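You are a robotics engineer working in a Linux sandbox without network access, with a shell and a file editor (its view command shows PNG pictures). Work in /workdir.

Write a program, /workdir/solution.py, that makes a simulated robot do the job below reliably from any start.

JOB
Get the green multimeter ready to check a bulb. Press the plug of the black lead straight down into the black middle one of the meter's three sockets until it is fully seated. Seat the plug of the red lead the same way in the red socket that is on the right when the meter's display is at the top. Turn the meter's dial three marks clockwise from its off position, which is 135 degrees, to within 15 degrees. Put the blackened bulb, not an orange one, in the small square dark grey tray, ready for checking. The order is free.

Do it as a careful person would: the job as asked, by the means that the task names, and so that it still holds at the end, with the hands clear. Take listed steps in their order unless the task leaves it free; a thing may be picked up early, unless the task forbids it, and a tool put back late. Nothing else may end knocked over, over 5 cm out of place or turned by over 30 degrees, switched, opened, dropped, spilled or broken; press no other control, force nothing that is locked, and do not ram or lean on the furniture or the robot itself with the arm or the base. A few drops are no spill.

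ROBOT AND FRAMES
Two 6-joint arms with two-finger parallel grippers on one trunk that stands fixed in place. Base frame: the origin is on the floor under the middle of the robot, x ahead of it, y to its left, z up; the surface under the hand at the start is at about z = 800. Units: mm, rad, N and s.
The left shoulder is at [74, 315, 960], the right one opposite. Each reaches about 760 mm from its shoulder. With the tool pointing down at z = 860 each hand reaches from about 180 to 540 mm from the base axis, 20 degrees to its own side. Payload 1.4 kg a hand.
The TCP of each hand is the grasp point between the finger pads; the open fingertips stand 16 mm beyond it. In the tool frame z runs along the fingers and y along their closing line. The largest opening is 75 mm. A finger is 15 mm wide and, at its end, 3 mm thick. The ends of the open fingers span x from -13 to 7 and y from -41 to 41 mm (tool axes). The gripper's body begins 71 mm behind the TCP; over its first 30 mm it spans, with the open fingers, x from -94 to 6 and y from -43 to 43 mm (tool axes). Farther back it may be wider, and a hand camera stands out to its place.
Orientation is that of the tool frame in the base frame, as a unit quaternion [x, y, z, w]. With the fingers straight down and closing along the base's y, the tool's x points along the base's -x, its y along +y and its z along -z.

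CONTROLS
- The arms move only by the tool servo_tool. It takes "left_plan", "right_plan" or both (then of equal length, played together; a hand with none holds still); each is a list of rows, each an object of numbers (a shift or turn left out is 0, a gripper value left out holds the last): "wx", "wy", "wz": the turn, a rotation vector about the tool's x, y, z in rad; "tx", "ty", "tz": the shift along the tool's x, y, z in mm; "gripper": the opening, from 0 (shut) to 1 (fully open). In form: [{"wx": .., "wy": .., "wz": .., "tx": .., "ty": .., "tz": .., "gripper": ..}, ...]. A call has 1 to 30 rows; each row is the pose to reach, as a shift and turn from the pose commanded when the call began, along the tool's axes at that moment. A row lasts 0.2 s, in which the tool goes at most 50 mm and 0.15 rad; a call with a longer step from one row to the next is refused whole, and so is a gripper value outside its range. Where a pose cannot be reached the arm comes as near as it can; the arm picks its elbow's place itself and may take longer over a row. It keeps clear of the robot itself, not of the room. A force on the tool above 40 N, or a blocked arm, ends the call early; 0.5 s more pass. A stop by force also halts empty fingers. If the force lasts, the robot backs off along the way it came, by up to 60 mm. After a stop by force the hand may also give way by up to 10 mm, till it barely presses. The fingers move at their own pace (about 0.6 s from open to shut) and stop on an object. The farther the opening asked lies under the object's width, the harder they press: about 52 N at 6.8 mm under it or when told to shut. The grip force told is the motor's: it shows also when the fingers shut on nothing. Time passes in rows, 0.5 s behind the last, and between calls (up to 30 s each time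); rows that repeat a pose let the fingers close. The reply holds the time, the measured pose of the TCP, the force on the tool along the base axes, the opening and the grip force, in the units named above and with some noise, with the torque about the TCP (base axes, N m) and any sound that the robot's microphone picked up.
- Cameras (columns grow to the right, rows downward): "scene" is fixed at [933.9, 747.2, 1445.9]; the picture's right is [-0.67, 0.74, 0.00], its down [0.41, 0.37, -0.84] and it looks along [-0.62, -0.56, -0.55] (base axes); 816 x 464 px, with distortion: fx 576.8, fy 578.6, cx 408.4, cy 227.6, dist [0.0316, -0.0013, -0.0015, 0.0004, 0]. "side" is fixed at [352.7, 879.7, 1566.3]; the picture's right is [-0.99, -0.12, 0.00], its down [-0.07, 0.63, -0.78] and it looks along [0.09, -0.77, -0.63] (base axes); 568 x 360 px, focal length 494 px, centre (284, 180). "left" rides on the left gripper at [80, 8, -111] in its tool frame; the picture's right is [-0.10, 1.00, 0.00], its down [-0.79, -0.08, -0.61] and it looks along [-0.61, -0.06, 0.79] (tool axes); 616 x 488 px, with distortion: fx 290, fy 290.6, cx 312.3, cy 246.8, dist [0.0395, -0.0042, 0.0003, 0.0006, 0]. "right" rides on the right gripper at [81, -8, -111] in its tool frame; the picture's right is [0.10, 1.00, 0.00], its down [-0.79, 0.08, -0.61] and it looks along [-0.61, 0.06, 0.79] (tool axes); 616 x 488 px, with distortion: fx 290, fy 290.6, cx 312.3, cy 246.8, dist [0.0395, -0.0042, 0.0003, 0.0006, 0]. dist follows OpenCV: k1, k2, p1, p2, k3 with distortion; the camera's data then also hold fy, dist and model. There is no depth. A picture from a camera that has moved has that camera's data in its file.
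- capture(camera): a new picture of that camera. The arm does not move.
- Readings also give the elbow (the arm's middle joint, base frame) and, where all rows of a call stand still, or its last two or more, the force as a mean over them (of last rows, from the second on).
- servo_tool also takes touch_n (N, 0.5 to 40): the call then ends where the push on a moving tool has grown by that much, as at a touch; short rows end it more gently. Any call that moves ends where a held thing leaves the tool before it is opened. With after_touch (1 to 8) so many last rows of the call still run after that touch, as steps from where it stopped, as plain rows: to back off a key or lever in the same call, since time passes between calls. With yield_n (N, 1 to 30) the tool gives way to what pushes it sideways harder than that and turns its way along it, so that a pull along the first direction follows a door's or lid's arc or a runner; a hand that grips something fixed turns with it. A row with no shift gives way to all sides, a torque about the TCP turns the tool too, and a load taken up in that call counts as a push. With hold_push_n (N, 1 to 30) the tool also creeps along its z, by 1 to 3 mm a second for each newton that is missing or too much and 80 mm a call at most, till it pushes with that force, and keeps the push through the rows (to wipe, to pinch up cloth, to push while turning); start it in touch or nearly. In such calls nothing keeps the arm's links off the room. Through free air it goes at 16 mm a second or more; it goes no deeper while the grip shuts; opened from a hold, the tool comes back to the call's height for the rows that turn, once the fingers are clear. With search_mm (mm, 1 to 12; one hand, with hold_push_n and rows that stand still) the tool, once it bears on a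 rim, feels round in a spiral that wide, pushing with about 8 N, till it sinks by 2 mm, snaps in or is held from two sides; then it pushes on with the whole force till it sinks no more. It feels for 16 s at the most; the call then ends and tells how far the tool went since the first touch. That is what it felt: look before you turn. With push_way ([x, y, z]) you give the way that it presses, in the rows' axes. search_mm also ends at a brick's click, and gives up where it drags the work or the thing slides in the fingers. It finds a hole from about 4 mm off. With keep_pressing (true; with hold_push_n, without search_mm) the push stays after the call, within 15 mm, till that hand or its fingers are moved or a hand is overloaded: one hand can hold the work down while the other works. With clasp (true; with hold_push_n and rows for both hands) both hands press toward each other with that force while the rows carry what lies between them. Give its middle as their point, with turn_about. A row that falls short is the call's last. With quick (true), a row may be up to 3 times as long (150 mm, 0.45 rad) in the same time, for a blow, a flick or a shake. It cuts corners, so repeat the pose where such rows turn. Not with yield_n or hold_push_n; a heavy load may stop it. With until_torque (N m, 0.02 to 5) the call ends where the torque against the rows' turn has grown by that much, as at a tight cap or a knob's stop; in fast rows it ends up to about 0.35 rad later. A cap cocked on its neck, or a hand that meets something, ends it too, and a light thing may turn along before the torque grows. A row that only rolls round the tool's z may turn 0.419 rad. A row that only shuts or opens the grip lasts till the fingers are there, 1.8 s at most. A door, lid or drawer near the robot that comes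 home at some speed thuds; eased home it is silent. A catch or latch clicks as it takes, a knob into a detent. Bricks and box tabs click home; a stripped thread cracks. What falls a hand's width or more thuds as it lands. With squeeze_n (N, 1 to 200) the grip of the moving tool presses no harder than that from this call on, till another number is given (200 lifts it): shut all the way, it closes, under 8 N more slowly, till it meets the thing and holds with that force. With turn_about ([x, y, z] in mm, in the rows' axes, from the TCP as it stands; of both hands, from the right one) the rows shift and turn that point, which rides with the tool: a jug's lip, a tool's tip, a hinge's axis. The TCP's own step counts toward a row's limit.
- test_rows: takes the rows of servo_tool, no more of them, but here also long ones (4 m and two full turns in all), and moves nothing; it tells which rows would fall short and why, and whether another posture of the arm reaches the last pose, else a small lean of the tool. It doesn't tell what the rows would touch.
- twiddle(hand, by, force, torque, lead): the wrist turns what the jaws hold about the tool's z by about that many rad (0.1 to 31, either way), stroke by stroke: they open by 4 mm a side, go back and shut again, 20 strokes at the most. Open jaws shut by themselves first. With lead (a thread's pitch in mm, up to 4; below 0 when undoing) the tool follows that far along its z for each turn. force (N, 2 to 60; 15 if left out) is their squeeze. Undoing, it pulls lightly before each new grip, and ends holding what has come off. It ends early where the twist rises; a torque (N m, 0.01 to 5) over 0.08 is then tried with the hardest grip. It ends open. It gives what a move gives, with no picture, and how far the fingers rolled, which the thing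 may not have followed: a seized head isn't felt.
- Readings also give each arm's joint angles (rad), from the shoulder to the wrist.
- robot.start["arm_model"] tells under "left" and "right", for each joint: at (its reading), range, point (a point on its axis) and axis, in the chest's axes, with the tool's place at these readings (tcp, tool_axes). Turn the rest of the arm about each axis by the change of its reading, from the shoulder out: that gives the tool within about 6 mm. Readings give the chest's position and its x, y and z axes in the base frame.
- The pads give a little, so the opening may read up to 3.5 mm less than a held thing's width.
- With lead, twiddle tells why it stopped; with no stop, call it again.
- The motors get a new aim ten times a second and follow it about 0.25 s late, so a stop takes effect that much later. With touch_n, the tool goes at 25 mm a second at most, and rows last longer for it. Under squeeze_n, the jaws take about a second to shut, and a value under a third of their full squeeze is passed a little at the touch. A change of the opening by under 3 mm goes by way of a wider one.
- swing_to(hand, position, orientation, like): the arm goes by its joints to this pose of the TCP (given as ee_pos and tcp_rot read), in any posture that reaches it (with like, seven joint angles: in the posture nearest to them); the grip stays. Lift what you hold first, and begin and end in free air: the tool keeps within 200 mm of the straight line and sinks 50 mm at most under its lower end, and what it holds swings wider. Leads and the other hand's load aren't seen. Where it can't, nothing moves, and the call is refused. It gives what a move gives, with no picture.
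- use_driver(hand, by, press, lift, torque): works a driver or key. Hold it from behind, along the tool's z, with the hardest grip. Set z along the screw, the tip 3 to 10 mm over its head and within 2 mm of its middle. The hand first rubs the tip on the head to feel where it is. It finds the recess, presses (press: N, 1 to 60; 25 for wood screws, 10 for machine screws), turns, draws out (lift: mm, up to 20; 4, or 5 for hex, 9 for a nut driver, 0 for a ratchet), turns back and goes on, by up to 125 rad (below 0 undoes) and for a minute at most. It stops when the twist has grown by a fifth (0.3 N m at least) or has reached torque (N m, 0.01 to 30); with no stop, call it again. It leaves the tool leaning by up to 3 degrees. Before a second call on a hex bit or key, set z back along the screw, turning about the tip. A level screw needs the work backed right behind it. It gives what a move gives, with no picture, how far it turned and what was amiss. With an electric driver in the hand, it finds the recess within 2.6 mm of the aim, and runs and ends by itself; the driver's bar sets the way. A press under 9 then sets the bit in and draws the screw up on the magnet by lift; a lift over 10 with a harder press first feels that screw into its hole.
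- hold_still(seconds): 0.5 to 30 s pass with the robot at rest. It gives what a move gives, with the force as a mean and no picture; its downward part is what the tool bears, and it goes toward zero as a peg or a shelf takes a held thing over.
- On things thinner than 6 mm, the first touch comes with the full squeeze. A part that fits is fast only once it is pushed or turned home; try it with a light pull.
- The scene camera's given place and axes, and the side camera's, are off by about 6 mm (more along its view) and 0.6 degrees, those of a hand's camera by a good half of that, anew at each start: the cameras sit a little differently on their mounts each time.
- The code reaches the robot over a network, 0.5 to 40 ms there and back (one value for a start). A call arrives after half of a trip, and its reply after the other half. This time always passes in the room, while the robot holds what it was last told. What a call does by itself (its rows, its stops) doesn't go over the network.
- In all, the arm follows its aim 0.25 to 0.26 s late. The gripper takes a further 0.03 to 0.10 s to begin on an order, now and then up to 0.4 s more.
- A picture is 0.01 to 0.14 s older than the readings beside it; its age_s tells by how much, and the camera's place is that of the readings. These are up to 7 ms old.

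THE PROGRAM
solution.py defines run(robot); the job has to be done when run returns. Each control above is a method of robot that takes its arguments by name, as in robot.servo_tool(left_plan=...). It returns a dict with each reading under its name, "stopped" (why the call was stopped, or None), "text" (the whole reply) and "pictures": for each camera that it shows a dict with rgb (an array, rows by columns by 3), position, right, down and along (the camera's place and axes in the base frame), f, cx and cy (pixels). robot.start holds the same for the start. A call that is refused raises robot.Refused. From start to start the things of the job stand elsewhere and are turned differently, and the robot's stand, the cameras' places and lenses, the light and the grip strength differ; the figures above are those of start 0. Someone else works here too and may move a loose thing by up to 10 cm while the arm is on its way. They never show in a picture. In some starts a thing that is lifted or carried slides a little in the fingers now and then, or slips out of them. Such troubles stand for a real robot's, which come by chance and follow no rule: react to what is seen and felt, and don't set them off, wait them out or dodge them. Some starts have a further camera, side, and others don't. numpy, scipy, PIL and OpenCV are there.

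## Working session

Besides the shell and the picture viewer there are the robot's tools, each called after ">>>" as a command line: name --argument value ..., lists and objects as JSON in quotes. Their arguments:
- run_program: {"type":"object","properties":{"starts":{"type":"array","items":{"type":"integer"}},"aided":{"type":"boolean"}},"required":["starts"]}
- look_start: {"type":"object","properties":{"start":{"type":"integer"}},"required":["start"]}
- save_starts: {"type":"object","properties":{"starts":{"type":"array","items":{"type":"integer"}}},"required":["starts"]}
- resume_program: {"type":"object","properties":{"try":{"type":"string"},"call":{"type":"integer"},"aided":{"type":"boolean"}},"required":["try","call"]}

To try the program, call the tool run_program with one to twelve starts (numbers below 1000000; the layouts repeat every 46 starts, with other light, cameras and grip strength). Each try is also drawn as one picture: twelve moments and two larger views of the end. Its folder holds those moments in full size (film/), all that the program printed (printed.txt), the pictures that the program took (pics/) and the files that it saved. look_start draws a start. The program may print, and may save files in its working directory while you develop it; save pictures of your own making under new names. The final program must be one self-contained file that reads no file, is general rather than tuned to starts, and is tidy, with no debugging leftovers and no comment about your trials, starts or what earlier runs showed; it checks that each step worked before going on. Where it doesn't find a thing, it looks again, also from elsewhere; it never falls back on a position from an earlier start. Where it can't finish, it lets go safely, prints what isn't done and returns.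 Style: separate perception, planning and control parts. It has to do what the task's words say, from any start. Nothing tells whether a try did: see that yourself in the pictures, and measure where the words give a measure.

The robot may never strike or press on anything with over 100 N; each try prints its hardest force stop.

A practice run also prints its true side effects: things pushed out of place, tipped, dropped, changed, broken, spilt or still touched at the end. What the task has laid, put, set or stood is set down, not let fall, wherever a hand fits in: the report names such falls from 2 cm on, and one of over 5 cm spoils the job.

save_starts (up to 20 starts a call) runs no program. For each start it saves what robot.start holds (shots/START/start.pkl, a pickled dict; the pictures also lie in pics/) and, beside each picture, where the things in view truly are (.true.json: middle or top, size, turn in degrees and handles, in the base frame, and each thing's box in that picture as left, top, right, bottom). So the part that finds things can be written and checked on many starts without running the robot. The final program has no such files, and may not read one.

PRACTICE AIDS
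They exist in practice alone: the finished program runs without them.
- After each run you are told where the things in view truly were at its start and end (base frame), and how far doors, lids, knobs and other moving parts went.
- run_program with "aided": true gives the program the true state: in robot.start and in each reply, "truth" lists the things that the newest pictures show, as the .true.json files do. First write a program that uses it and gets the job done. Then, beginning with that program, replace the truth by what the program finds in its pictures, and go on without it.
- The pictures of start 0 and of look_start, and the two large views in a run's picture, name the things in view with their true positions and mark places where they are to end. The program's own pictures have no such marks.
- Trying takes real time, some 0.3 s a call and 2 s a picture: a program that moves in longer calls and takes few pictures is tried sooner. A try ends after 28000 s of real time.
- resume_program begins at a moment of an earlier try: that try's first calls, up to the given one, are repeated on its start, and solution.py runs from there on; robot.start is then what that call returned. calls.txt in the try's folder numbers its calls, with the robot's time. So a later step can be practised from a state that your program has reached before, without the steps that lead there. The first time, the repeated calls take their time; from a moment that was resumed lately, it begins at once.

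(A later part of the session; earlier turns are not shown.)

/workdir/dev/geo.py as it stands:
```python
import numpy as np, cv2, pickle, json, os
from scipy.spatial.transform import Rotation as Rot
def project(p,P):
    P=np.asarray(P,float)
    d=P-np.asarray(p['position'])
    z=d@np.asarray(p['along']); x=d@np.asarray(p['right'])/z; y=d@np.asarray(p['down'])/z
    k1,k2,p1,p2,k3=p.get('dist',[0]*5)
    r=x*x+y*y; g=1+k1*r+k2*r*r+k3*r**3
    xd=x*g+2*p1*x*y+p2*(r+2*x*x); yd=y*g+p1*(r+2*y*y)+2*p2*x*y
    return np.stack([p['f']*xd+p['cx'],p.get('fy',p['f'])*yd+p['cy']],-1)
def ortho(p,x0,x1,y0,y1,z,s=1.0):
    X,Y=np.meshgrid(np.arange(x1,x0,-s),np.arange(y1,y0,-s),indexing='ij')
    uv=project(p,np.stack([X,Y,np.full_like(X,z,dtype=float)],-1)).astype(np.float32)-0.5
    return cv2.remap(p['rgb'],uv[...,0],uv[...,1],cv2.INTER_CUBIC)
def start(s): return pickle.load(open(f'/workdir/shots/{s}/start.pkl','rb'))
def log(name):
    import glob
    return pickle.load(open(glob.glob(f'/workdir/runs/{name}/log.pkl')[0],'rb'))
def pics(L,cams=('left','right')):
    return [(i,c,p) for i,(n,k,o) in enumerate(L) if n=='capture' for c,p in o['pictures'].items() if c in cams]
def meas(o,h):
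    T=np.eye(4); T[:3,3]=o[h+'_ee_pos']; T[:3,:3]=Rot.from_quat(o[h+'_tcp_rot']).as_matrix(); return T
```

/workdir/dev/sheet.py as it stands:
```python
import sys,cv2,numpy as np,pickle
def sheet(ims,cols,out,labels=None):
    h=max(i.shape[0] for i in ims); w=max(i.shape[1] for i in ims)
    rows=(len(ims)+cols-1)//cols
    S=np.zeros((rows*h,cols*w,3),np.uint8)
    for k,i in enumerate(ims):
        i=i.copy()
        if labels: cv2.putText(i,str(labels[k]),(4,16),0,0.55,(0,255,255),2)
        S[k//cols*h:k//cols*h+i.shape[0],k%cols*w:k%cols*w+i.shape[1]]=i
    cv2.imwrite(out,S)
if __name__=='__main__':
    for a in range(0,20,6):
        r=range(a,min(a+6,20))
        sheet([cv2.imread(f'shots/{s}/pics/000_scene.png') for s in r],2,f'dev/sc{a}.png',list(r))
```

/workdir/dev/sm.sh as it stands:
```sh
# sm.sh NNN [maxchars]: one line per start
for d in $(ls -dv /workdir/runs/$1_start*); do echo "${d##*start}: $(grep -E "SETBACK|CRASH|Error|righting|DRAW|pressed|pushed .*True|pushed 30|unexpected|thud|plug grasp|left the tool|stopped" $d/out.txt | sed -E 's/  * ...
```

>>> run_program --starts '[1400,1401,1403,1404,1405,1406,1407,1414,1415,1390,1391,1394]' --aided true

```text
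start 1400: the program ran to its end; ended at 295 s after 144 calls; force stops 0; side effects: none; picture: runs/033_start1400/film.png
truly, at the start (base frame, mm): black lead plug middle [428.0, 336.0, 816.0], turned 67.0 degrees; green multimeter middle [329.0, 113.0, 819.0], turned 19.0 degrees; red lead plug middle [470.0, 220.0, 816.0], turned 176.0 degrees; green multimeter dial middle [335.0, 97.0, 843.0], turned to 0.0 degrees (shut 0.0, open 180.0); blackened bulb middle [480.0, -101.0, 811.0], turned -90.0 degrees; small tray middle [320.0, -152.0, 810.0], turned -29.0 degrees; green multimeter rel button middle [345.0, 146.0, 840.0], slid to -0.0 (shut 0.0, open 2.0); relay middle [560.0, -250.0, 820.0], turned -40.0 degrees; green multimeter max button middle [329.0, 141.0, 840.0], slid to -0.0 (shut 0.0, open 2.0); blue ring lug middle [541.0, -376.0, 803.0], turned -85.0 degrees; green multimeter light button middle [313.0, 135.0, 840.0], slid to -0.0 (shut 0.0, open 2.0); green multimeter hold button middle [297.0, 129.0, 840.0], slid to -0.0 (shut 0.0, open 2.0); green ring lug middle [575.0, -364.0, 803.0], turned -89.0 degrees; black bench probe middle [578.0, 266.0, 805.0], turned 174.0 degrees; yellow ring lug middle [609.0, -352.0, 803.0], turned -93.0 degrees; indicator bulb middle [607.0, 382.0, 811.0], turned -50.0 degrees
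truly, at the end (base frame, mm): black lead plug middle [358.0, 33.0, 841.0], turned 17.0 degrees; green multimeter middle [329.0, 114.0, 819.0], turned 19.0 degrees; red lead plug middle [384.0, 48.0, 841.0], turned 91.0 degrees; green multimeter dial middle [335.0, 98.0, 843.0], turned to 135.0 degrees (shut 0.0, open 180.0); blackened bulb middle [338.0, -151.0, 815.0], turned 141.0 degrees; small tray middle [320.0, -152.0, 810.0], turned -29.0 degrees; green multimeter rel button middle [344.0, 147.0, 840.0], slid to -0.0 (shut 0.0, open 2.0); green multimeter max button middle [329.0, 142.0, 840.0], slid to -0.0 (shut 0.0, open 2.0); green multimeter light button middle [313.0, 136.0, 840.0], slid to -0.0 (shut 0.0, open 2.0); green multimeter hold button middle [297.0, 130.0, 840.0], slid to -0.0 (shut 0.0, open 2.0); blue ring lug middle [541.0, -376.0, 803.0], turned -85.0 degrees; green ring lug middle [575.0, -364.0, 803.0], turned -89.0 degrees; relay middle [560.0, -250.0, 820.0], turned -40.0 degrees; right bench drawer middle [405.0, -540.0, 684.0], slid to 0.0 (shut 0.0, open 320.0); black bench probe middle [571.0, 265.0, 805.0], turned 174.0 degrees; indicator bulb middle [607.0, 382.0, 811.0], turned -50.0 degrees
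truly, parts that move: green multimeter dial turns from 0 (shut) to 180 (open) degrees: 0 at the start, 0 to 135 on the way, 135 at the end; green multimeter rel button slides from 0 (shut) to 2 (open) mm: -0 at the start, -0 to -0 on the way, -0 at the end; green multimeter max button slides from 0 (shut) to 2 (open) mm: -0 at the start, -0 to -0 on the way, -0 at the end; green multimeter light button slides from 0 (shut) to 2 (open) mm: -0 at the start, -0 to -0 on the way, -0 at the end; green multimeter hold button slides from 0 (shut) to 2 (open) mm: -0 at the start, -0 to -0 on the way, -0 at the end; right bench drawer slides from 0 (shut) to 320 (open) mm: 0 at the start, 0 to 0 on the way, 0 at the end; left bench drawer slides from 0 (shut) to 320 (open) mm: 0 at the start, 0 to 0 on the way, 0 at the end

start 1401: the program ran to its end; ended at 4259 s after 1914 calls; force stops 0; side effects: none; picture: runs/033_start1401/film.png
truly, at the start (base frame, mm): 
truly, at the end (base frame, mm): black lead plug middle [373.0, 239.0, 817.0], turned 114.0 degrees; green multimeter middle [443.0, 90.0, 819.0], turned -163.0 degrees; red lead plug middle [397.0, 167.0, 841.0], turned -162.0 degrees; green multimeter dial middle [438.0, 107.0, 843.0], turned to 135.0 degrees (shut 0.0, open 180.0); blackened bulb middle [374.0, -183.0, 815.0], turned -175.0 degrees; small tray middle [359.0, -182.0, 810.0], turned 94.0 degrees; black bench lead middle [411.0, 286.0, 813.0]; black bench probe middle [414.0, 306.0, 805.0], turned -173.0 degrees; red bench lead middle [466.0, 279.0, 810.0]; blue ring lug middle [591.0, -426.0, 803.0], turned -85.0 degrees; relay middle [610.0, -300.0, 820.0], turned -40.0 degrees; green ring lug middle [625.0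, -414.0, 803.0], turned -89.0 degrees; green multimeter rel button middle [426.0, 58.0, 840.0], slid to -0.0 (shut 0.0, open 2.0); green multimeter max button middle [442.0, 63.0, 840.0], slid to -0.0 (shut 0.0, open 2.0); green multimeter light button middle [459.0, 68.0, 840.0], slid to -0.0 (shut 0.0, open 2.0); right bench drawer middle [455.0, -590.0, 684.0], slid to 0.0 (shut 0.0, open 320.0)
truly, parts that move: green multimeter dial turns from 0 (shut) to 180 (open) degrees: 0 at the start, 0 to 135 on the way, 135 at the end; green multimeter max button slides from 0 (shut) to 2 (open) mm: -0 at the start, -0 to -0 on the way, -0 at the end; green multimeter rel button slides from 0 (shut) to 2 (open) mm: -0 at the start, -0 to -0 on the way, -0 at the end; green multimeter light button slides from 0 (shut) to 2 (open) mm: -0 at the start, -0 to -0 on the way, -0 at the end; green multimeter hold button slides from 0 (shut) to 2 (open) mm: -0 at the start, -0 to -0 on the way, -0 at the end; left bench drawer slides from 0 (shut) to 320 (open) mm: 0 at the start, 0 to 0 on the way, 0 at the end; tester power switch turns from -16 (shut) to 16 (open) degrees: -16 at the start, -16 to -16 on the way, -16 at the end; relay test button slides from 0 (shut) to 4 (open) mm: -0 at the start, -0 to -0 on the way, -0 at the end
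Not done: the black plug is not seated (the black plug was not found).

start 1403: the program ran to its end; ended at 367 s after 178 calls; force stops 0; side effects: none; picture: runs/033_start1403/film.png
truly, at the start (base frame, mm): black lead plug middle [595.0, 292.0, 815.0], turned -9.0 degrees; green multimeter middle [509.0, 20.0, 819.0], turned -87.0 degrees; red lead plug middle [494.0, 160.0, 816.0], turned 149.0 degrees; green multimeter dial middle [492.0, 19.0, 843.0], turned to 0.0 degrees (shut 0.0, open 180.0); blackened bulb middle [580.0, -151.0, 811.0], turned -90.0 degrees; small tray middle [398.0, -248.0, 810.0], turned 168.0 degrees; relay middle [660.0, -300.0, 820.0], turned -40.0 degrees; blue ring lug middle [641.0, -426.0, 803.0], turned -85.0 degrees; green multimeter hold button middle [534.0, 46.0, 840.0], slid to -0.0 (shut 0.0, open 2.0); green multimeter light button middle [535.0, 30.0, 840.0], slid to -0.0 (shut 0.0, open 2.0); black bench probe middle [678.0, 216.0, 805.0], turned 174.0 degrees; left bench drawer middle [505.0, 90.0, 684.0], slid to 0.0 (shut 0.0, open 320.0); green ring lug middle [675.0, -414.0, 803.0], turned -89.0 degrees; relay middle [680.0, -170.0, 820.0], turned -76.0 degrees; indicator bulb middle [707.0, 332.0, 811.0], turned -50.0 degrees; green multimeter max button middle [536.0, 13.0, 840.0], slid to -0.0 (shut 0.0, open 2.0)
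truly, at the end (base frame, mm): black lead plug middle [438.0, 20.0, 841.0], turned 100.0 degrees; green multimeter middle [508.0, 21.0, 819.0], turned -88.0 degrees; red lead plug middle [439.0, -5.0, 841.0], turned 80.0 degrees; green multimeter dial middle [491.0, 21.0, 843.0], turned to 135.0 degrees (shut 0.0, open 180.0); blackened bulb middle [412.0, -246.0, 815.0], turned 161.0 degrees; small tray middle [398.0, -248.0, 810.0], turned 168.0 degrees; blue ring lug middle [641.0, -426.0, 803.0], turned -85.0 degrees; right bench drawer middle [505.0, -590.0, 684.0], slid to 0.0 (shut 0.0, open 320.0); relay middle [660.0, -300.0, 820.0], turned -40.0 degrees; green multimeter hold button middle [533.0, 48.0, 840.0], slid to -0.0 (shut 0.0, open 2.0); green ring lug middle [675.0, -414.0, 803.0], turned -89.0 degrees; indicator bulb middle [707.0, 332.0, 811.0], turned -50.0 degrees; green multimeter light button middle [534.0, 31.0, 840.0], slid to -0.0 (shut 0.0, open 2.0); black bench probe middle [673.0, 216.0, 805.0], turned 176.0 degrees; left bench drawer middle [505.0, 90.0, 684.0], slid to 0.0 (shut 0.0, open 320.0)
truly, parts that move: green multimeter dial turns from 0 (shut) to 180 (open) degrees: 0 at the start, 0 to 135 on the way, 135 at the end; green multimeter hold button slides from 0 (shut) to 2 (open) mm: -0 at the start, -0 to -0 on the way, -0 at the end; green multimeter light button slides from 0 (shut) to 2 (open) mm: -0 at the start, -0 to -0 on the way, -0 at the end; left bench drawer slides from 0 (shut) to 320 (open) mm: 0 at the start, 0 to 0 on the way, 0 at the end; green multimeter max button slides from 0 (shut) to 2 (open) mm: -0 at the start, -0 to -0 on the way, -0 at the end; right bench drawer slides from 0 (shut) to 320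 (open) mm: 0 at the start, 0 to 0 on the way, 0 at the end; green multimeter rel button slides from 0 (shut) to 2 (open) mm: -0 at the start, -0 to -0 on the way, -0 at the end

start 1404: the program ran to its end; ended at 298 s after 150 calls; force stops 0; side effects: none; picture: runs/033_start1404/film.png
truly, at the start (base frame, mm): 
truly, at the end (base frame, mm): 
truly, parts that move: green multimeter dial turns from 0 (shut) to 180 (open) degrees: 0 at the start, 0 to 135.1 on the way, 135.1 at the end; green multimeter max button slides from 0 (shut) to 2 (open) mm: -0 at the start, -0 to -0 on the way, -0 at the end; green multimeter light button slides from 0 (shut) to 2 (open) mm: -0 at the start, -0 to -0 on the way, -0 at the end; green multimeter rel button slides from 0 (shut) to 2 (open) mm: -0 at the start, -0 to -0 on the way, -0 at the end; green multimeter hold button slides from 0 (shut) to 2 (open) mm: -0 at the start, -0 to -0 on the way, -0 at the end; left bench drawer slides from 0 (shut) to 320 (open) mm: 0 at the start, 0 to 0 on the way, 0 at the end

start 1405: the program ran to its end; ended at 358 s after 175 calls; force stops 0; side effects: none; picture: runs/033_start1405/film.png
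truly, at the start (base frame, mm): 
truly, at the end (base frame, mm): 
truly, parts that move: green multimeter dial turns from 0 (shut) to 180 (open) degrees: 0 at the start, 0 to 135.2 on the way, 135 at the end; green multimeter max button slides from 0 (shut) to 2 (open) mm: -0 at the start, -0 to -0 on the way, -0 at the end; green multimeter light button slides from 0 (shut) to 2 (open) mm: -0 at the start, -0 to -0 on the way, -0 at the end; green multimeter rel button slides from 0 (shut) to 2 (open) mm: -0 at the start, -0 to -0 on the way, -0 at the end; green multimeter hold button slides from 0 (shut) to 2 (open) mm: -0 at the start, -0 to -0 on the way, -0 at the end; left bench drawer slides from 0 (shut) to 320 (open) mm: 0 at the start, 0 to 0 on the way, 0 at the end; tester power switch turns from -16 (shut) to 16 (open) degrees: -16 at the start, -16 to -16 on the way, -16 at the end

start 1406: the program ran to its end; ended at 334 s after 162 calls; force stops 0; side effects: none; picture: runs/033_start1406/film.png
truly, at the start (base frame, mm): black lead plug middle [623.0, 308.0, 815.0], turned -57.0 degrees; green multimeter middle [481.0, 88.0, 819.0], turned 52.0 degrees; red lead plug middle [577.0, 221.0, 816.0], turned -176.0 degrees; green multimeter dial middle [494.0, 78.0, 843.0], turned to 0.0 degrees (shut 0.0, open 180.0); blackened bulb middle [580.0, -101.0, 811.0], turned -90.0 degrees; small tray middle [570.0, -194.0, 810.0], turned -89.0 degrees; green multimeter rel button middle [476.0, 124.0, 840.0], slid to -0.0 (shut 0.0, open 2.0); green multimeter max button middle [465.0, 111.0, 840.0], slid to -0.0 (shut 0.0, open 2.0); green multimeter light button middle [455.0, 98.0, 840.0], slid to -0.0 (shut 0.0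, open 2.0); green multimeter hold button middle [444.0, 85.0, 840.0], slid to -0.0 (shut 0.0, open 2.0); blue ring lug middle [641.0, -376.0, 803.0], turned -85.0 degrees; relay middle [660.0, -250.0, 820.0], turned -40.0 degrees; left bench drawer middle [505.0, 140.0, 684.0], slid to 0.0 (shut 0.0, open 320.0); green ring lug middle [675.0, -364.0, 803.0], turned -89.0 degrees; black bench probe middle [678.0, 266.0, 805.0], turned 174.0 degrees; yellow ring lug middle [709.0, -352.0, 803.0], turned -93.0 degrees
truly, at the end (base frame, mm): black lead plug middle [535.0, 44.0, 841.0], turned -118.0 degrees; green multimeter middle [481.0, 88.0, 819.0], turned 52.0 degrees; red lead plug middle [565.0, 58.0, 841.0], turned 89.0 degrees; green multimeter dial middle [495.0, 78.0, 843.0], turned to 134.6 degrees (shut 0.0, open 180.0); blackened bulb middle [575.0, -194.0, 815.0], turned 166.0 degrees; small tray middle [569.0, -194.0, 810.0], turned -89.0 degrees; green multimeter rel button middle [476.0, 124.0, 840.0], slid to -0.0 (shut 0.0, open 2.0); green multimeter max button middle [466.0, 111.0, 840.0], slid to -0.0 (shut 0.0, open 2.0); green multimeter light button middle [455.0, 98.0, 840.0], slid to -0.0 (shut 0.0, open 2.0); green multimeter hold button middle [445.0, 84.0, 840.0], slid to -0.0 (shut 0.0, open 2.0); right bench drawer middle [505.0, -540.0, 684.0], slid to 0.0 (shut 0.0, open 320.0); blue ring lug middle [641.0, -376.0, 803.0], turned -85.0 degrees; green ring lug middle [675.0, -364.0, 803.0], turned -89.0 degrees; relay middle [660.0, -250.0, 820.0], turned -40.0 degrees; left bench drawer middle [505.0, 140.0, 684.0], slid to 0.0 (shut 0.0, open 320.0); black bench probe middle [666.0, 254.0, 805.0], turned 172.0 degrees
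truly, parts that move: green multimeter dial turns from 0 (shut) to 180 (open) degrees: 0 at the start, 0 to 135 on the way, 134.6 at the end; green multimeter rel button slides from 0 (shut) to 2 (open) mm: -0 at the start, -0 to -0 on the way, -0 at the end; green multimeter max button slides from 0 (shut) to 2 (open) mm: -0 at the start, -0 to -0 on the way, -0 at the end; green multimeter light button slides from 0 (shut) to 2 (open) mm: -0 at the start, -0 to -0 on the way, -0 at the end; green multimeter hold button slides from 0 (shut) to 2 (open) mm: -0 at the start, -0 to -0 on the way, -0 at the end; left bench drawer slides from 0 (shut) to 320 (open) mm: 0 at the start, 0 to 0 on the way, 0 at the end; right bench drawer slides from 0 (shut) to 320 (open) mm: 0 at the start, 0 to 0 on the way, 0 at the end

start 1407: the program ran to its end; ended at 314 s after 146 calls; force stops 0; side effects: none; picture: runs/033_start1407/film.png
truly, at the start (base frame, mm): 
truly, at the end (base frame, mm): black lead plug middle [389.0, -61.0, 841.0], turned 110.0 degrees; green multimeter middle [456.0, -39.0, 819.0], turned -72.0 degrees; red lead plug middle [397.0, -84.0, 841.0], turned 94.0 degrees; green multimeter dial middle [440.0, -45.0, 843.0], turned to 134.9 degrees (shut 0.0, open 180.0); blackened bulb middle [414.0, -317.0, 815.0], turned 32.0 degrees; small tray middle [404.0, -314.0, 810.0], turned 62.0 degrees; blue ring lug middle [641.0, -476.0, 803.0], turned -85.0 degrees; relay middle [660.0, -350.0, 820.0], turned -40.0 degrees; green multimeter rel button middle [488.0, -55.0, 840.0], slid to -0.0 (shut 0.0, open 2.0); green multimeter max button middle [483.0, -39.0, 840.0], slid to -0.0 (shut 0.0, open 2.0); green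 ring lug middle [675.0, -464.0, 803.0], turned -89.0 degrees; green multimeter light button middle [478.0, -23.0, 840.0], slid to -0.0 (shut 0.0, open 2.0); right bench drawer middle [505.0, -640.0, 684.0], slid to 0.0 (shut 0.0, open 320.0); green multimeter hold button middle [473.0, -7.0, 840.0], slid to -0.0 (shut 0.0, open 2.0); indicator bulb middle [707.0, 282.0, 811.0], turned -50.0 degrees
truly, parts that move: green multimeter dial turns from 0 (shut) to 180 (open) degrees: 0 at the start, 0 to 134.9 on the way, 134.9 at the end; green multimeter rel button slides from 0 (shut) to 2 (open) mm: -0 at the start, -0 to -0 on the way, -0 at the end; green multimeter max button slides from 0 (shut) to 2 (open) mm: -0 at the start, -0 to -0 on the way, -0 at the end; green multimeter light button slides from 0 (shut) to 2 (open) mm: -0 at the start, -0 to -0 on the way, -0 at the end; green multimeter hold button slides from 0 (shut) to 2 (open) mm: -0 at the start, -0 to -0 on the way, -0 at the end; left bench drawer slides from 0 (shut) to 320 (open) mm: 0 at the start, 0 to 0 on the way, 0 at the end; right bench drawer slides from 0 (shut) to 320 (open) mm: 0 at the start, 0 to 0 on the way, 0 at the end

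start 1414: the program ran to its end; ended at 333 s after 158 calls; force stops 0; side effects: none; picture: runs/033_start1414/film.png
truly, at the start (base frame, mm): black lead plug middle [546.0, 271.0, 816.0], turned -100.0 degrees; green multimeter middle [534.0, 7.0, 819.0], turned -63.0 degrees; red lead plug middle [557.0, 141.0, 816.0], turned 23.0 degrees; green multimeter dial middle [519.0, -1.0, 843.0], turned to 0.0 degrees (shut 0.0, open 180.0); blackened bulb middle [630.0, -151.0, 811.0], turned -90.0 degrees; small tray middle [460.0, -265.0, 810.0], turned 25.0 degrees; green multimeter hold button middle [546.0, 41.0, 840.0], slid to -0.0 (shut 0.0, open 2.0); green multimeter light button middle [554.0, 26.0, 840.0], slid to -0.0 (shut 0.0, open 2.0); relay middle [710.0, -300.0, 820.0], turned -40.0 degrees; left bench drawer middle [555.0, 90.0, 684.0], slid to 0.0 (shut 0.0, open 320.0); green multimeter max button middle [561.0, 11.0, 840.0], slid to -0.0 (shut 0.0, open 2.0); blue ring lug middle [691.0, -426.0, 803.0], turned -85.0 degrees; green multimeter rel button middle [569.0, -4.0, 840.0], slid to -0.0 (shut 0.0, open 2.0); black bench lead middle [730.0, 257.0, 804.0]; black bench probe middle [728.0, 216.0, 805.0], turned 174.0 degrees; green ring lug middle [725.0, -414.0, 803.0], turned -89.0 degrees
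truly, at the end (base frame, mm): black lead plug middle [463.0, -19.0, 841.0], turned -180.0 degrees; green multimeter middle [533.0, 7.0, 819.0], turned -64.0 degrees; red lead plug middle [481.0, -47.0, 841.0], turned 91.0 degrees; green multimeter dial middle [518.0, -1.0, 843.0], turned to 135.0 degrees (shut 0.0, open 180.0); blackened bulb middle [469.0, -266.0, 815.0], turned -91.0 degrees; small tray middle [460.0, -265.0, 810.0], turned 25.0 degrees; right bench drawer middle [555.0, -590.0, 684.0], slid to 0.0 (shut 0.0, open 320.0); blue ring lug middle [691.0, -426.0, 803.0], turned -85.0 degrees; green multimeter hold button middle [546.0, 41.0, 840.0], slid to -0.0 (shut 0.0, open 2.0)
truly, parts that move: green multimeter dial turns from 0 (shut) to 180 (open) degrees: 0 at the start, 0 to 135 on the way, 135 at the end; green multimeter hold button slides from 0 (shut) to 2 (open) mm: -0 at the start, -0 to -0 on the way, -0 at the end; green multimeter light button slides from 0 (shut) to 2 (open) mm: -0 at the start, -0 to -0 on the way, -0 at the end; left bench drawer slides from 0 (shut) to 320 (open) mm: 0 at the start, 0 to 0 on the way, 0 at the end; green multimeter max button slides from 0 (shut) to 2 (open) mm: -0 at the start, -0 to -0 on the way, -0 at the end; green multimeter rel button slides from 0 (shut) to 2 (open) mm: -0 at the start, -0 to -0 on the way, -0 at the end; right bench drawer slides from 0 (shut) to 320 (open) mm: 0 at the start, 0 to 0 on the way, 0 at the end

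start 1415: the program ran to its end; ended at 303 s after 151 calls; force stops 0; side effects: none; picture: runs/033_start1415/film.png
truly, at the start (base frame, mm): 
truly, at the end (base frame, mm): black lead plug middle [353.0, 150.0, 841.0], turned -179.0 degrees; green multimeter middle [380.0, 68.0, 819.0], turned -160.0 degrees; red lead plug middle [329.0, 126.0, 841.0], turned -24.0 degrees; green multimeter dial middle [374.0, 84.0, 843.0], turned to 135.0 degrees (shut 0.0, open 180.0); blackened bulb middle [363.0, -234.0, 815.0], turned -161.0 degrees; small tray middle [355.0, -232.0, 810.0], turned -138.0 degrees; blue ring lug middle [541.0, -426.0, 803.0], turned -85.0 degrees; relay middle [560.0, -300.0, 820.0], turned -40.0 degrees; green ring lug middle [575.0, -414.0, 803.0], turned -89.0 degrees; indicator bulb middle [607.0, 332.0, 811.0], turned -50.0 degrees; right bench drawer middle [405.0, -590.0, 684.0], slid to 0.0 (shut 0.0, open 320.0); yellow ring lug middle [609.0, -402.0, 803.0], turned -93.0 degrees; black bench probe middle [569.0, 207.0, 805.0], turned 173.0 degrees; green multimeter hold button middle [412.0, 52.0, 840.0], slid to -0.0 (shut 0.0, open 2.0); green multimeter light button middle [396.0, 46.0, 840.0], slid to -0.0 (shut 0.0, open 2.0); green multimeter max button middle [381.0, 40.0, 840.0], slid to -0.0 (shut 0.0, open 2.0)
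truly, parts that move: green multimeter dial turns from 0 (shut) to 180 (open) degrees: 0 at the start, 0 to 135 on the way, 135 at the end; green multimeter max button slides from 0 (shut) to 2 (open) mm: -0 at the start, -0 to -0 on the way, -0 at the end; green multimeter light button slides from 0 (shut) to 2 (open) mm: -0 at the start, -0 to -0 on the way, -0 at the end; green multimeter rel button slides from 0 (shut) to 2 (open) mm: -0 at the start, -0 to -0 on the way, -0 at the end; green multimeter hold button slides from 0 (shut) to 2 (open) mm: -0 at the start, -0 to -0 on the way, -0 at the end; left bench drawer slides from 0 (shut) to 320 (open) mm: 0 at the start, 0 to 0 on the way, 0 at the end; right bench drawer slides from 0 (shut) to 320 (open) mm: 0 at the start, 0 to 0 on the way, 0 at the end

start 1390: the program ran to its end; ended at 706 s after 345 calls; force stops 0; side effects: none; picture: runs/033_start1390/film.png
truly, at the start (base frame, mm): black lead plug middle [525.0, 264.0, 816.0], turned 75.0 degrees; green multimeter middle [624.0, 43.0, 819.0], turned 89.0 degrees; red lead plug middle [508.0, 221.0, 816.0], turned 49.0 degrees; green multimeter dial middle [641.0, 43.0, 843.0], turned to 0.0 degrees (shut 0.0, open 180.0); blackened bulb middle [580.0, -101.0, 811.0], turned -90.0 degrees; small tray middle [404.0, -21.0, 810.0], turned 178.0 degrees; blue ring lug middle [641.0, -376.0, 803.0], turned -85.0 degrees; relay middle [660.0, -250.0, 820.0], turned -40.0 degrees; left bench drawer middle [505.0, 140.0, 684.0], slid to 0.0 (shut 0.0, open 320.0); green ring lug middle [675.0, -364.0, 803.0], turned -89.0 degrees; black bench probe middle [678.0, 266.0, 805.0], turned 174.0 degrees; green multimeter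 rel button middle [598.0, 69.0, 840.0], slid to -0.0 (shut 0.0, open 2.0); green multimeter max button middle [598.0, 52.0, 840.0], slid to -0.0 (shut 0.0, open 2.0); yellow ring lug middle [709.0, -352.0, 803.0], turned -93.0 degrees; right bench drawer middle [505.0, -540.0, 684.0], slid to 0.0 (shut 0.0, open 320.0); indicator bulb middle [707.0, 382.0, 811.0], turned -50.0 degrees
truly, at the end (base frame, mm): black lead plug middle [688.0, 48.0, 842.0], turned 91.0 degrees; green multimeter middle [603.0, 37.0, 819.0], turned 98.0 degrees; red lead plug middle [685.0, 72.0, 841.0], turned 101.0 degrees; green multimeter dial middle [620.0, 39.0, 843.0], turned to 135.2 degrees (shut 0.0, open 180.0); blackened bulb middle [417.0, -17.0, 815.0], turned -161.0 degrees; small tray middle [404.0, -22.0, 810.0], turned 177.0 degrees; blue ring lug middle [641.0, -376.0, 803.0], turned -85.0 degrees; right bench drawer middle [505.0, -540.0, 684.0], slid to 0.0 (shut 0.0, open 320.0); green ring lug middle [675.0, -364.0, 803.0], turned -89.0 degrees; relay middle [660.0, -250.0, 820.0], turned -40.0 degrees; yellow ring lug middle [709.0, -352.0, 803.0], turned -93.0 degrees; left bench drawer middle [505.0, 140.0, 684.0], slid to 0.0 (shut 0.0, open 320.0); socket wrench middle [665.0, -584.0, 806.0], turned -81.0 degrees
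truly, parts that move: green multimeter dial turns from 0 (shut) to 180 (open) degrees: 0 at the start, 0 to 135.6 on the way, 135.2 at the end; left bench drawer slides from 0 (shut) to 320 (open) mm: 0 at the start, 0 to 0 on the way, 0 at the end; green multimeter rel button slides from 0 (shut) to 2 (open) mm: -0 at the start, -0 to -0 on the way, -0 at the end; green multimeter max button slides from 0 (shut) to 2 (open) mm: -0 at the start, -0 to -0 on the way, -0 at the end; right bench drawer slides from 0 (shut) to 320 (open) mm: 0 at the start, 0 to 0 on the way, 0 at the end; green multimeter hold button slides from 0 (shut) to 2 (open) mm: -0 at the start, -0 to -0 on the way, -0 at the end; green multimeter light button slides from 0 (shut) to 2 (open) mm: -0 at the start, -0 to -0 on the way, -0 at the end; tester power switch turns from -16 (shut) to 16 (open) degrees: -16 at the start, -16 to -16 on the way, -16 at the end

start 1391: the program ran to its end; ended at 398 s after 191 calls; force stops 0; side effects: none; picture: runs/033_start1391/film.png
truly, at the start (base frame, mm): black lead plug middle [463.0, 221.0, 816.0], turned 11.0 degrees; green multimeter middle [463.0, 31.0, 819.0], turned -17.0 degrees; red lead plug middle [520.0, 175.0, 815.0], turned -111.0 degrees; green multimeter dial middle [458.0, 15.0, 843.0], turned to 0.0 degrees (shut 0.0, open 180.0); blackened bulb middle [530.0, -151.0, 811.0], turned -90.0 degrees; small tray middle [391.0, -193.0, 810.0], turned 161.0 degrees; relay middle [610.0, -300.0, 820.0], turned -40.0 degrees; blue ring lug middle [591.0, -426.0, 803.0], turned -85.0 degrees; green multimeter hold button middle [446.0, 64.0, 840.0], slid to -0.0 (shut 0.0, open 2.0); green multimeter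 light button middle [462.0, 59.0, 840.0], slid to -0.0 (shut 0.0, open 2.0); green multimeter max button middle [478.0, 54.0, 840.0], slid to -0.0 (shut 0.0, open 2.0); green ring lug middle [625.0, -414.0, 803.0], turned -89.0 degrees; black bench probe middle [628.0, 216.0, 805.0], turned 174.0 degrees; green multimeter rel button middle [495.0, 49.0, 840.0], slid to -0.0 (shut 0.0, open 2.0); relay middle [630.0, -170.0, 820.0], turned -76.0 degrees; indicator bulb middle [657.0, 332.0, 811.0], turned -50.0 degrees
truly, at the end (base frame, mm): 
truly, parts that move: green multimeter dial turns from 0 (shut) to 180 (open) degrees: 0 at the start, 0 to 135 on the way, 135 at the end; green multimeter hold button slides from 0 (shut) to 2 (open) mm: -0 at the start, -0 to -0 on the way, -0 at the end; green multimeter light button slides from 0 (shut) to 2 (open) mm: -0 at the start, -0 to -0 on the way, -0 at the end; green multimeter max button slides from 0 (shut) to 2 (open) mm: -0 at the start, -0 to -0 on the way, -0 at the end; green multimeter rel button slides from 0 (shut) to 2 (open) mm: -0 at the start, -0 to -0 on the way, -0 at the end; left bench drawer slides from 0 (shut) to 320 (open) mm: 0 at the start, 0 to 0 on the way, 0 at the end

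start 1394: the program ran to its end; ended at 552 s after 262 calls; force stops 0; side effects: none; picture: runs/033_start1394/film.png
truly, at the start (base frame, mm): 
truly, at the end (base frame, mm): 
truly, parts that move: green multimeter dial turns from 0 (shut) to 180 (open) degrees: 0 at the start, 0 to 135.9 on the way, 135.2 at the end; green multimeter light button slides from 0 (shut) to 2 (open) mm: -0 at the start, -0 to -0 on the way, -0 at the end; green multimeter max button slides from 0 (shut) to 2 (open) mm: -0 at the start, -0 to -0 on the way, -0 at the end; green multimeter hold button slides from 0 (shut) to 2 (open) mm: -0 at the start, -0 to -0 on the way, -0 at the end; green multimeter rel button slides from 0 (shut) to 2 (open) mm: -0 at the start, -0 to -0 on the way, -0 at the end; left bench drawer slides from 0 (shut) to 320 (open) mm: 0 at the start, 0 to 0 on the way, 0 at the end
```

```bash
cd /workdir/dev; python fin.py 033; sh sm.sh 033 400; cat lg.sh; cat show.py
```

```text
1390  r(23,-78,841) b(0,-77,842) bulb 14/815 gmeter 22/9 stray 1/-1 bprobe 38/2 rprobe 11/-10
1391  r(23,-78,841) b(-0,-78,841) bulb 14/815 gmeter 1/0 stray 0/0 bprobe 1/0 rprobe 2/-2
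1394  r(22,-79,841) b(-0,-78,841) bulb 8/815 gmeter 6/4 stray 0/0 rprobe 12/-2 bprobe 3/1
1400  r(23,-78,841) b(1,-78,841) bulb 18/815 gmeter 1/0 stray 0/0 bprobe 7/0 rprobe 24/0
1401  r(21,-79,841) b(32,-162,817) bulb 15/815 gmeter 54/-1 stray 0/0 rprobe 56/111 bprobe 232/13
1403  r(22,-78,841) b(-0,-78,841) bulb 14/815 gmeter 1/-1 stray 0/0 bprobe 5/2 rprobe 1/-3
1404  r(21,-79,841) b(-1,-78,841) bulb 9/815 gmeter 2/1 stray 0/0 rprobe 1/-7 bprobe 5/2
1405  r(22,-78,841) b(1,-78,841) bulb 14/815 gmeter 2/-2 stray 0/0 rprobe 1/0 bprobe 4/2
1406  r(23,-78,841) b(0,-78,841) bulb 6/815 gmeter 0/0 stray 1/0 bprobe 17/-2 rprobe 1/-1
1407  r(23,-78,841) b(1,-79,841) bulb 10/815 gmeter 2/-1 stray 0/0 rprobe 11/-9 bprobe 0/0
1414  r(22,-78,841) b(0,-78,841) bulb 9/815 gmeter 1/-1 stray 0/0 bprobe 0/0 rprobe 2/-2
1415  r(22,-78,841) b(0,-78,841) bulb 8/815 gmeter 3/-1 stray 0/0 rprobe 1/-1 bprobe 13/-1
1390: 111 l37k0t0;[-0.4 0.4 -7.];141 P12 snap;153 !there is no way to grip the black plug;153 righting;168 l37k0t0;181 unexpected;[1.9 0.3 -5.8];211 P30 False -8.52;218 unexpected;[1.9 0.4 -6.1];249 P30 False -8.77;[1.5 0.3 -7.8];[1.4 0.2 -6.9];284 unexpected;288 unexpected;[1.4 0.4 -6.2];313 P26 snap;315 P30 False -12.51;
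1391: 76 l37k0t-180;[0.9 -2.8 1.4];[6.1 -0.5 -4.6];114 P12 snap;127 l33k0t0;[3.6 0.7 -0.6];[-0.4 0.2 -2.4];[-0.6 0.4 -6.5];178 P12 snap;
1394: 127 l37k0t-180;[1. 0.5 1.];[4.8 -0.7 -5.2];164 P12 snap;200 l37k0t0;[1.1 0.4 -7.6];230 P12 snap;
1400: 57 l17k0t0;[0.3 0.1 -6.5];86 P12 snap;99 l25k0t0;[-1.1 0.4 -6.3];131 P12 snap;
1401: 58 l29k0t180;[1.7 -0. -4.2];83 P12 snap;96 l29k0t0;111 unexpected;[5. -0.1 -3.4];137 P30 False -6.9;[0.1 -0.3 -1.3];[6. 0.1 -3.9];[1.2 0.1 -1.3];[-4.5 1.5 -1.3];[-4.5 1.7 -1.4];[-2.3 -1.1 -1.4];[-0.7 2.7 -1.4];[0.3 0.8 -1.3];[-0.3 -0. -1.4];[0.8 -1.7 -1.5];[-3.1 2. -1.6];[1.3 2.8 -1.6];[1.8 -0.1 -1.6];296 !black plug did not find its socket;347 !black plug was not found;351 DRAW;415 !black plug wa
1403: 82 l25k0t0;[0.4 0.3 -6.9];108 P12 snap;121 l21k0t0;[1.2 -1.8 0.2];[-0.5 0.2 -6.5];165 P12 snap;
1404: 57 l29k0t0;[0.3 0.1 -4.6];85 P12 snap;98 l37k0t180;[1.5 -1.3 0.7];[2.7 -0.2 -5.7];137 P12 snap;
1405: 95 l25k0t0;[-0.1 0.3 -5.8];122 P12 snap;135 l29k0t0;[-0.2 0.1 -4.];162 P12 snap;
1406: 58 l29k-20t0;[1.9 -0.2 -0.7];[-1.5 0.5 -6.7];97 P12 snap;110 l33k0t180;[1. 0.2 0.2];[4.3 -0.2 -5.5];149 P12 snap;
1407: 62 l29k-10t0;[-0.6 0.2 -7.1];88 P12 snap;101 l29k0t0;[0.3 0. -6.5];133 P12 snap;
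1414: 76 l33k0t0;[1.3 0.2 -6.3];100 P12 snap;113 l33k0t180;[2.9 -0.3 -6.6];145 P12 snap;
1415: 57 l17k0t-180;[2.3 2.2 -0.4];[1.1 -0.2 -6.1];94 P12 snap;107 l25k0t180;[2.6 0.3 -6.3];134 P12 snap;
# lg.sh RUN lo hi [exclude]
awk -v a=$2 -v b=$3 '$1>=a && $1<=b' /workdir/runs/$1/out.txt | grep -vE "${4:-XXXX}" | sed 's/  */ /g; s/\[ /[/g; s/ \]/]/g; s/\. / /g; s/\.\]/]/g' | cut -c1-${5:-130}
import sys
from geo import *
from sheet import sheet
def show(name,idx,out='a.png',cols=3,crop=None,z=1):
    L=log(name); ims=[];lab=[]
    for i in idx:
        for c,p in L[i][2]['pictures'].items():
            im=np.asarray(p['rgb'])[...,::-1]
            if crop: im=im[crop[1]:crop[3],crop[0]:crop[2]]
            if z!=1: im=cv2.resize(im,None,fx=z,fy=z,interpolation=cv2.INTER_CUBIC)
            ims.append(im); lab.append(f'{i} {c}')
    sheet(ims,cols,out,lab)
if __name__=='__main__':
    show(sys.argv[1],[int(a) for a in sys.argv[2].split(',')],cols=int(sys.argv[3]) if len(sys.argv)>3 else 3,crop=eval(sys.argv[4]) if len(sys.argv)>4 else None,z=float(sys.argv[5]) if len(sys.argv)>5 else 1)
```

```bash
cd /workdir/dev; sh lg.sh 033_start1401 94 165 XXXX 170
```

```text
94 meter fit 107 0.95 [-2 0.7 -3.6 1.1 0.7 -0.1]
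96 meter fit 142 0.9 [-0.8 -1.6 -2 -0.2 -0.2 0.2]
96 spot_plug black 2 0.91 [398 201 803 13 12 -97] 0.91 [397 201 802 12 14 -97]
96 plug grasp lean 29 skew 0 trail 0 tail -97
98 meter fit 47 0.87 [4 1.8 1.3 -0.6 0.2 -0.6]
98 follow black 0.97 66 0.99 [1.6 1 -2.2 0.8 -0.9 1]
99 settled [-0.8 1.1 1.4]
100 meter fit none
100 follow black 0.96 65 0.97 [-0.6 -0.2 -0.6 -0.2 0.2 0.2]
103 settled [-1.3 0.5 1.3]
104 meter fit none
104 follow black 0.96 65 0.98 [1 -0.5 0.2 -0.3 0.2 -0]
105 grip left 8.8 57.6
107 meter fit none
107 sighting 1.16 [0.8 0.3 -0.2 0.5 -0.9 -0.2]
107 follow black 0.81 41 0.95 [1 0.3 -0.2 0.6 -0.9 -0.1]
108 TRUE black lead plug [401.0, 190.0, 936.0] -6.0 36
109 TRUE black lead plug [435.0, 116.0, 937.0] 93.0 24
110 TRUE black lead plug [441.0, 112.0, 882.0] 93.0 22
111 meter fit 170 0.89 [-3.4 0.6 1.6 0.2 0.4 0.6]
111 sighting 0.84 [-3.1 0.2 -5.7 0.2 -0.8 -1.7]
111 unexpected
115 meter fit 175 0.92 [-1.4 -0.9 0.2 0.1 -0 0.2]
115 sighting 0.9 [0 0.2 0.3 0.2 -1.1 -1.6]
116 TRUE black lead plug [444.0, 114.0, 862.0] 94.0 22
116 settled [0.1 -0.3 0.3]
117 meter fit 166 0.87 [0.6 0 0.5 0.1 -0 -0]
117 sighting 0.94 [-0.9 0.2 0.1 0.1 2.1 0.3]
120 TRUE black lead plug [444.0, 116.0, 856.0] 94.0 22
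120 settled [0.1 0.7 0.2]
121 meter fit 159 0.83 [0.9 0.7 -0.1 0.1 0.1 -0.3]
121 sighting 0.67 [-0.8 0 -0.1 -0.1 1.8 1.3]
121 aim [0 0 -1]
123 TRUE black lead plug [445.0, 115.0, 850.0] 94.0 23
123 landed [1.2 0.7 -0.5]
125 meter fit 156 0.8 [1.3 -0.4 -1.1 -0.1 -0.2 0]
125 pressed [5 -0.1 -3.4]
126 TRUE black lead plug [448.0, 114.0, 844.0] 94.0 22
127 meter fit 150 0.75 [1.9 -1.3 -3.5 -0.3 -0.5 0.2]
127 pushed 12 False -6.42
129 meter fit 148 0.73 [2.9 -2.3 -4.7 -0.7 -0.7 0.2]
129 pushed 15 False -6.56
131 meter fit 151 0.74 [3.6 -3.2 -6 -0.7 -0.9 0.1]
131 pushed 18 False -6.59
133 meter fit 153 0.74 [5.4 -4.5 -8.4 -0.9 -1.2 -0.1]
133 pushed 22 False -6.77
135 meter fit 151 0.74 [5.2 -4.4 -8.7 -1 -1.2 -0]
135 pushed 26 False -6.79
137 meter fit 149 0.73 [5.2 -4.6 -8.6 -1 -1.2 -0]
137 pushed 30 False -6.9
141 TRUE black lead plug [444.0, 116.0, 852.0] 94.0 23
141 settled [-0.7 0.8 -1]
142 meter fit 153 0.79 [1.8 0.5 0.1 -0.1 -0 0.5]
142 sighting 0.58 [-0.8 -0.1 0.3 -0.1 1.5 1.9]
142 aim [-0.7 0 -3.4]
148 landed [-0.1 -0.1 1.4]
150 meter fit 154 0.79 [0.1 -1.1 -1.7 -0.3 -0 0.2]
150 pressed [0.1 -0.3 -1.3]
155 settled [-1.8 1.2 -2.3]
156 meter fit 155 0.81 [-0.2 -0.1 0.1 -0.1 0.1 0.2]
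156 sighting 0.67 [-1 -0.1 0.3 -0 1.9 0.7]
156 aim [-0.4 0.4 -1.9]
158 landed [1.3 -0.9 -0.5]
160 meter fit 152 0.76 [1.2 -1.6 -1.4 -0 -0.2 0.5]
160 pressed [6 0.1 -3.9]
163 settled [0.2 1.1 -0.1]
164 meter fit 162 0.84 [-0.5 -1.7 -0 -0.1 0.1 0.6]
164 sighting 0.77 [-0.6 -0.1 0.1 -0.1 1.5 -0.2]
164 aim [-1.3 0.2 -2.6]
```

```bash
cd /workdir/dev; cat rec.py
```

```text
import pickle, sys, time, traceback
class Rec:
    def __init__(s,robot):
        s.r=robot; s.start=robot.start; s.Refused=robot.Refused; s.log=[]; s.job=None; s.out=open('out.txt','w'); s.tr={}
    def __getattr__(s,n):
        f=getattr(s.r,n)
        def g(**k):
            out=f(**k); s.log.append((n,k,out))
            for t in out.get('truth',[]):
                if any(w in t['name'] for w in('plug','bulb','tray','probe')) or t['name'].endswith('meter'):
                    o=s.tr.get(t['name']); c=np.array(t['centre'])
                    if o is None or norm(c-o[0])>6 or abs(t['tilt']-o[1])>8:
                        note('   TRUE',t['name'],t['centre'],t['yaw'],t['tilt']); s.tr[t['name']]=c,t['tilt']
            if n!='capture':
                extra=[l for l in out['text'].split('\n') if not l.startswith(('left_','right_','chest','clock','left joints','right joints','stops so far'))]
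                if extra: note('   reply',*extra)
            return out
        return g
    def save(s): pickle.dump([('start',{},s.start)]+s.log,open('log.pkl','wb')); s.out.close()
def note(*a):
    np.set_printoptions(suppress=True,precision=1,linewidth=200)
    print(len(REC.log),*[round(float(x),2) if isinstance(x,(float,np.floating)) else x for x in a],file=REC.out,flush=True)
def keep(**k): REC.log[-1][2].setdefault('dbg',{}).update(k)
def deg6(T): return None if T is None else unscrew(T)/[1,1,1,DEG,DEG,DEG]
def spy(owner,name,after):
    g=globals(); f=g.get(name) if owner is None else getattr(owner,name,None)
    if f is None: return
    def w(*a,**k):
        r=f(*a,**k); after(r,*a,**k); return r
    if owner is None: g[name]=w
    else: setattr(owner,name,w)
def _look(r,s,hand,*a,**k):
    keep(pose=r[0].pose,tool=s.arms[hand].pose,meter=s.calibration.meter(),clear=np.packbits(r[0].clear>0),seen=r[1],mount=s.mounts[hand])
spy(Eyes,'look',_look)
spy(Eyes,'blank_robot',lambda r,s,*a:keep(pose=r.pose,meter=s.calibration.meter(),clear=np.packbits(r.clear>0)))
spy(None,'fit_meter',lambda f,v,g,*a:note('  meter fit',*((f.matched,f.share,deg6(inv(g)@f.pose)) if f else ['none'])))
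spy(None,'fit_mount',lambda r,h,*a:note('mount',h,r[1],r[0][:3,3]))
spy(None,'spot_meter',lambda r,v:note('spot meter',deg6(r[0]),r[1]))
spy(None,'read_dial',lambda r,*a:note('dial',None if r is None else round(r/DEG)))
def spy_spot(name):
    f=globals()[name]
    def w(*a):
        r=sorted(f(*a),key=lambda c:-c[0]); note(name,a[0] if isinstance(a[0],str) else '',len(a[-1]),*[x for m,p in r[:2] for x in(m,deg6(p).round())]); return r
    globals()[name]=w
_depth=[0]
def _wrap_depth():
    f=spot_plug
    def w(*a):
        _depth[0]+=1
        try: return list(f(*a))
        finally: _depth[0]-=1
    globals()['spot_plug']=w
_wrap_depth()
for _n in('spot_plug','spot_bulb','spot_tray'): spy_spot(_n)
def _follow(r,v,c,e,s,*a,**k):
    if not _depth[0]: note('  follow',c,r[1],r[0].matched,r[0].share,deg6(inv(e)@r[0].pose)); keep(plug=r[0].pose,expected=e,spread=s,colour=c)
spy(None,'follow_plug',_follow)
spy(Planner,'plug_grasp',lambda r,*a:note('plug grasp lean',round(np.arccos(-r[0][2,2])/DEG),'skew',round(wrap(heading_of(r[0])+r[1])/DEG),'trail',round(r[1]/DEG),'tail',round(a[3]/DEG)))
spy(Planner,'bulb_grasp',lambda r,*a:note('bulb grasp lean',round(np.arccos(-r[2,2])/DEG),'heading',round(bearing(r[:,1])/DEG-90)))
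spy(Planner,'dial_stroke',lambda r,*a:note('stroke',r[0],r[1],len(r[2]),'lean',round(np.arccos(-r[2][0][2,2])/DEG)))
spy(Arm,'grip',lambda r,s,*a:note('grip',s.hand,r,s.readings[s.hand+'_finger_force']))
spy(Arm,'settle',lambda r,s,g,*a,**k:note('  settled',s.pose[:3,3]-g[:3,3]))
spy(Setback,'__init__',lambda r,s,*a:note('SETBACK',*a))
def before(owner,name,say):
    f=getattr(owner,name)
    def w(*a,**k):
        say(*a,**k); return f(*a,**k)
    setattr(owner,name,w)
for _n in('tray_bulb','set_dial','seat_plug','return_meter'): before(Job,_n,lambda s,*a,_n=_n:note('STEP',_n,*a))
_force=[0]
before(Arm,'press',lambda s,p,pt,f,*a,**k:_force.__setitem__(0,f))
spy(Job,'pin_place',lambda r,s,*a:note('pressed',r) if _force[0]<10 else note('pushed',_force[0],s.arms['left'].heard('snap'),r[2]))
spy(HoleSearch,'aim',lambda r,s:note('aim',r))
spy(Arm,'land',lambda r,s,p,t,*a:note('landed',place(s.pose,p)-t))
spy(Planner,'righting',lambda r,s,p,*a:note('righting',deg6(p).round(),deg6(r[2]).round()))
spy(Planner,'lead_pull',lambda r,*a:note('DRAW',r[0][:3,3],r[1][:3,3]))
spy(Job,'as_expected',lambda r,*a:r or note('unexpected'))
_run=run
def run(robot):
    global REC
    REC=Rec(robot)
    try: _run(REC)
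    except Exception: note("CRASH",traceback.format_exc())
    finally: REC.save()
spy(HeldPlug,'sighting',lambda r,s,v,t:note('  sighting',r[0],deg6(inv(t@s.pose)@r[1])))
```

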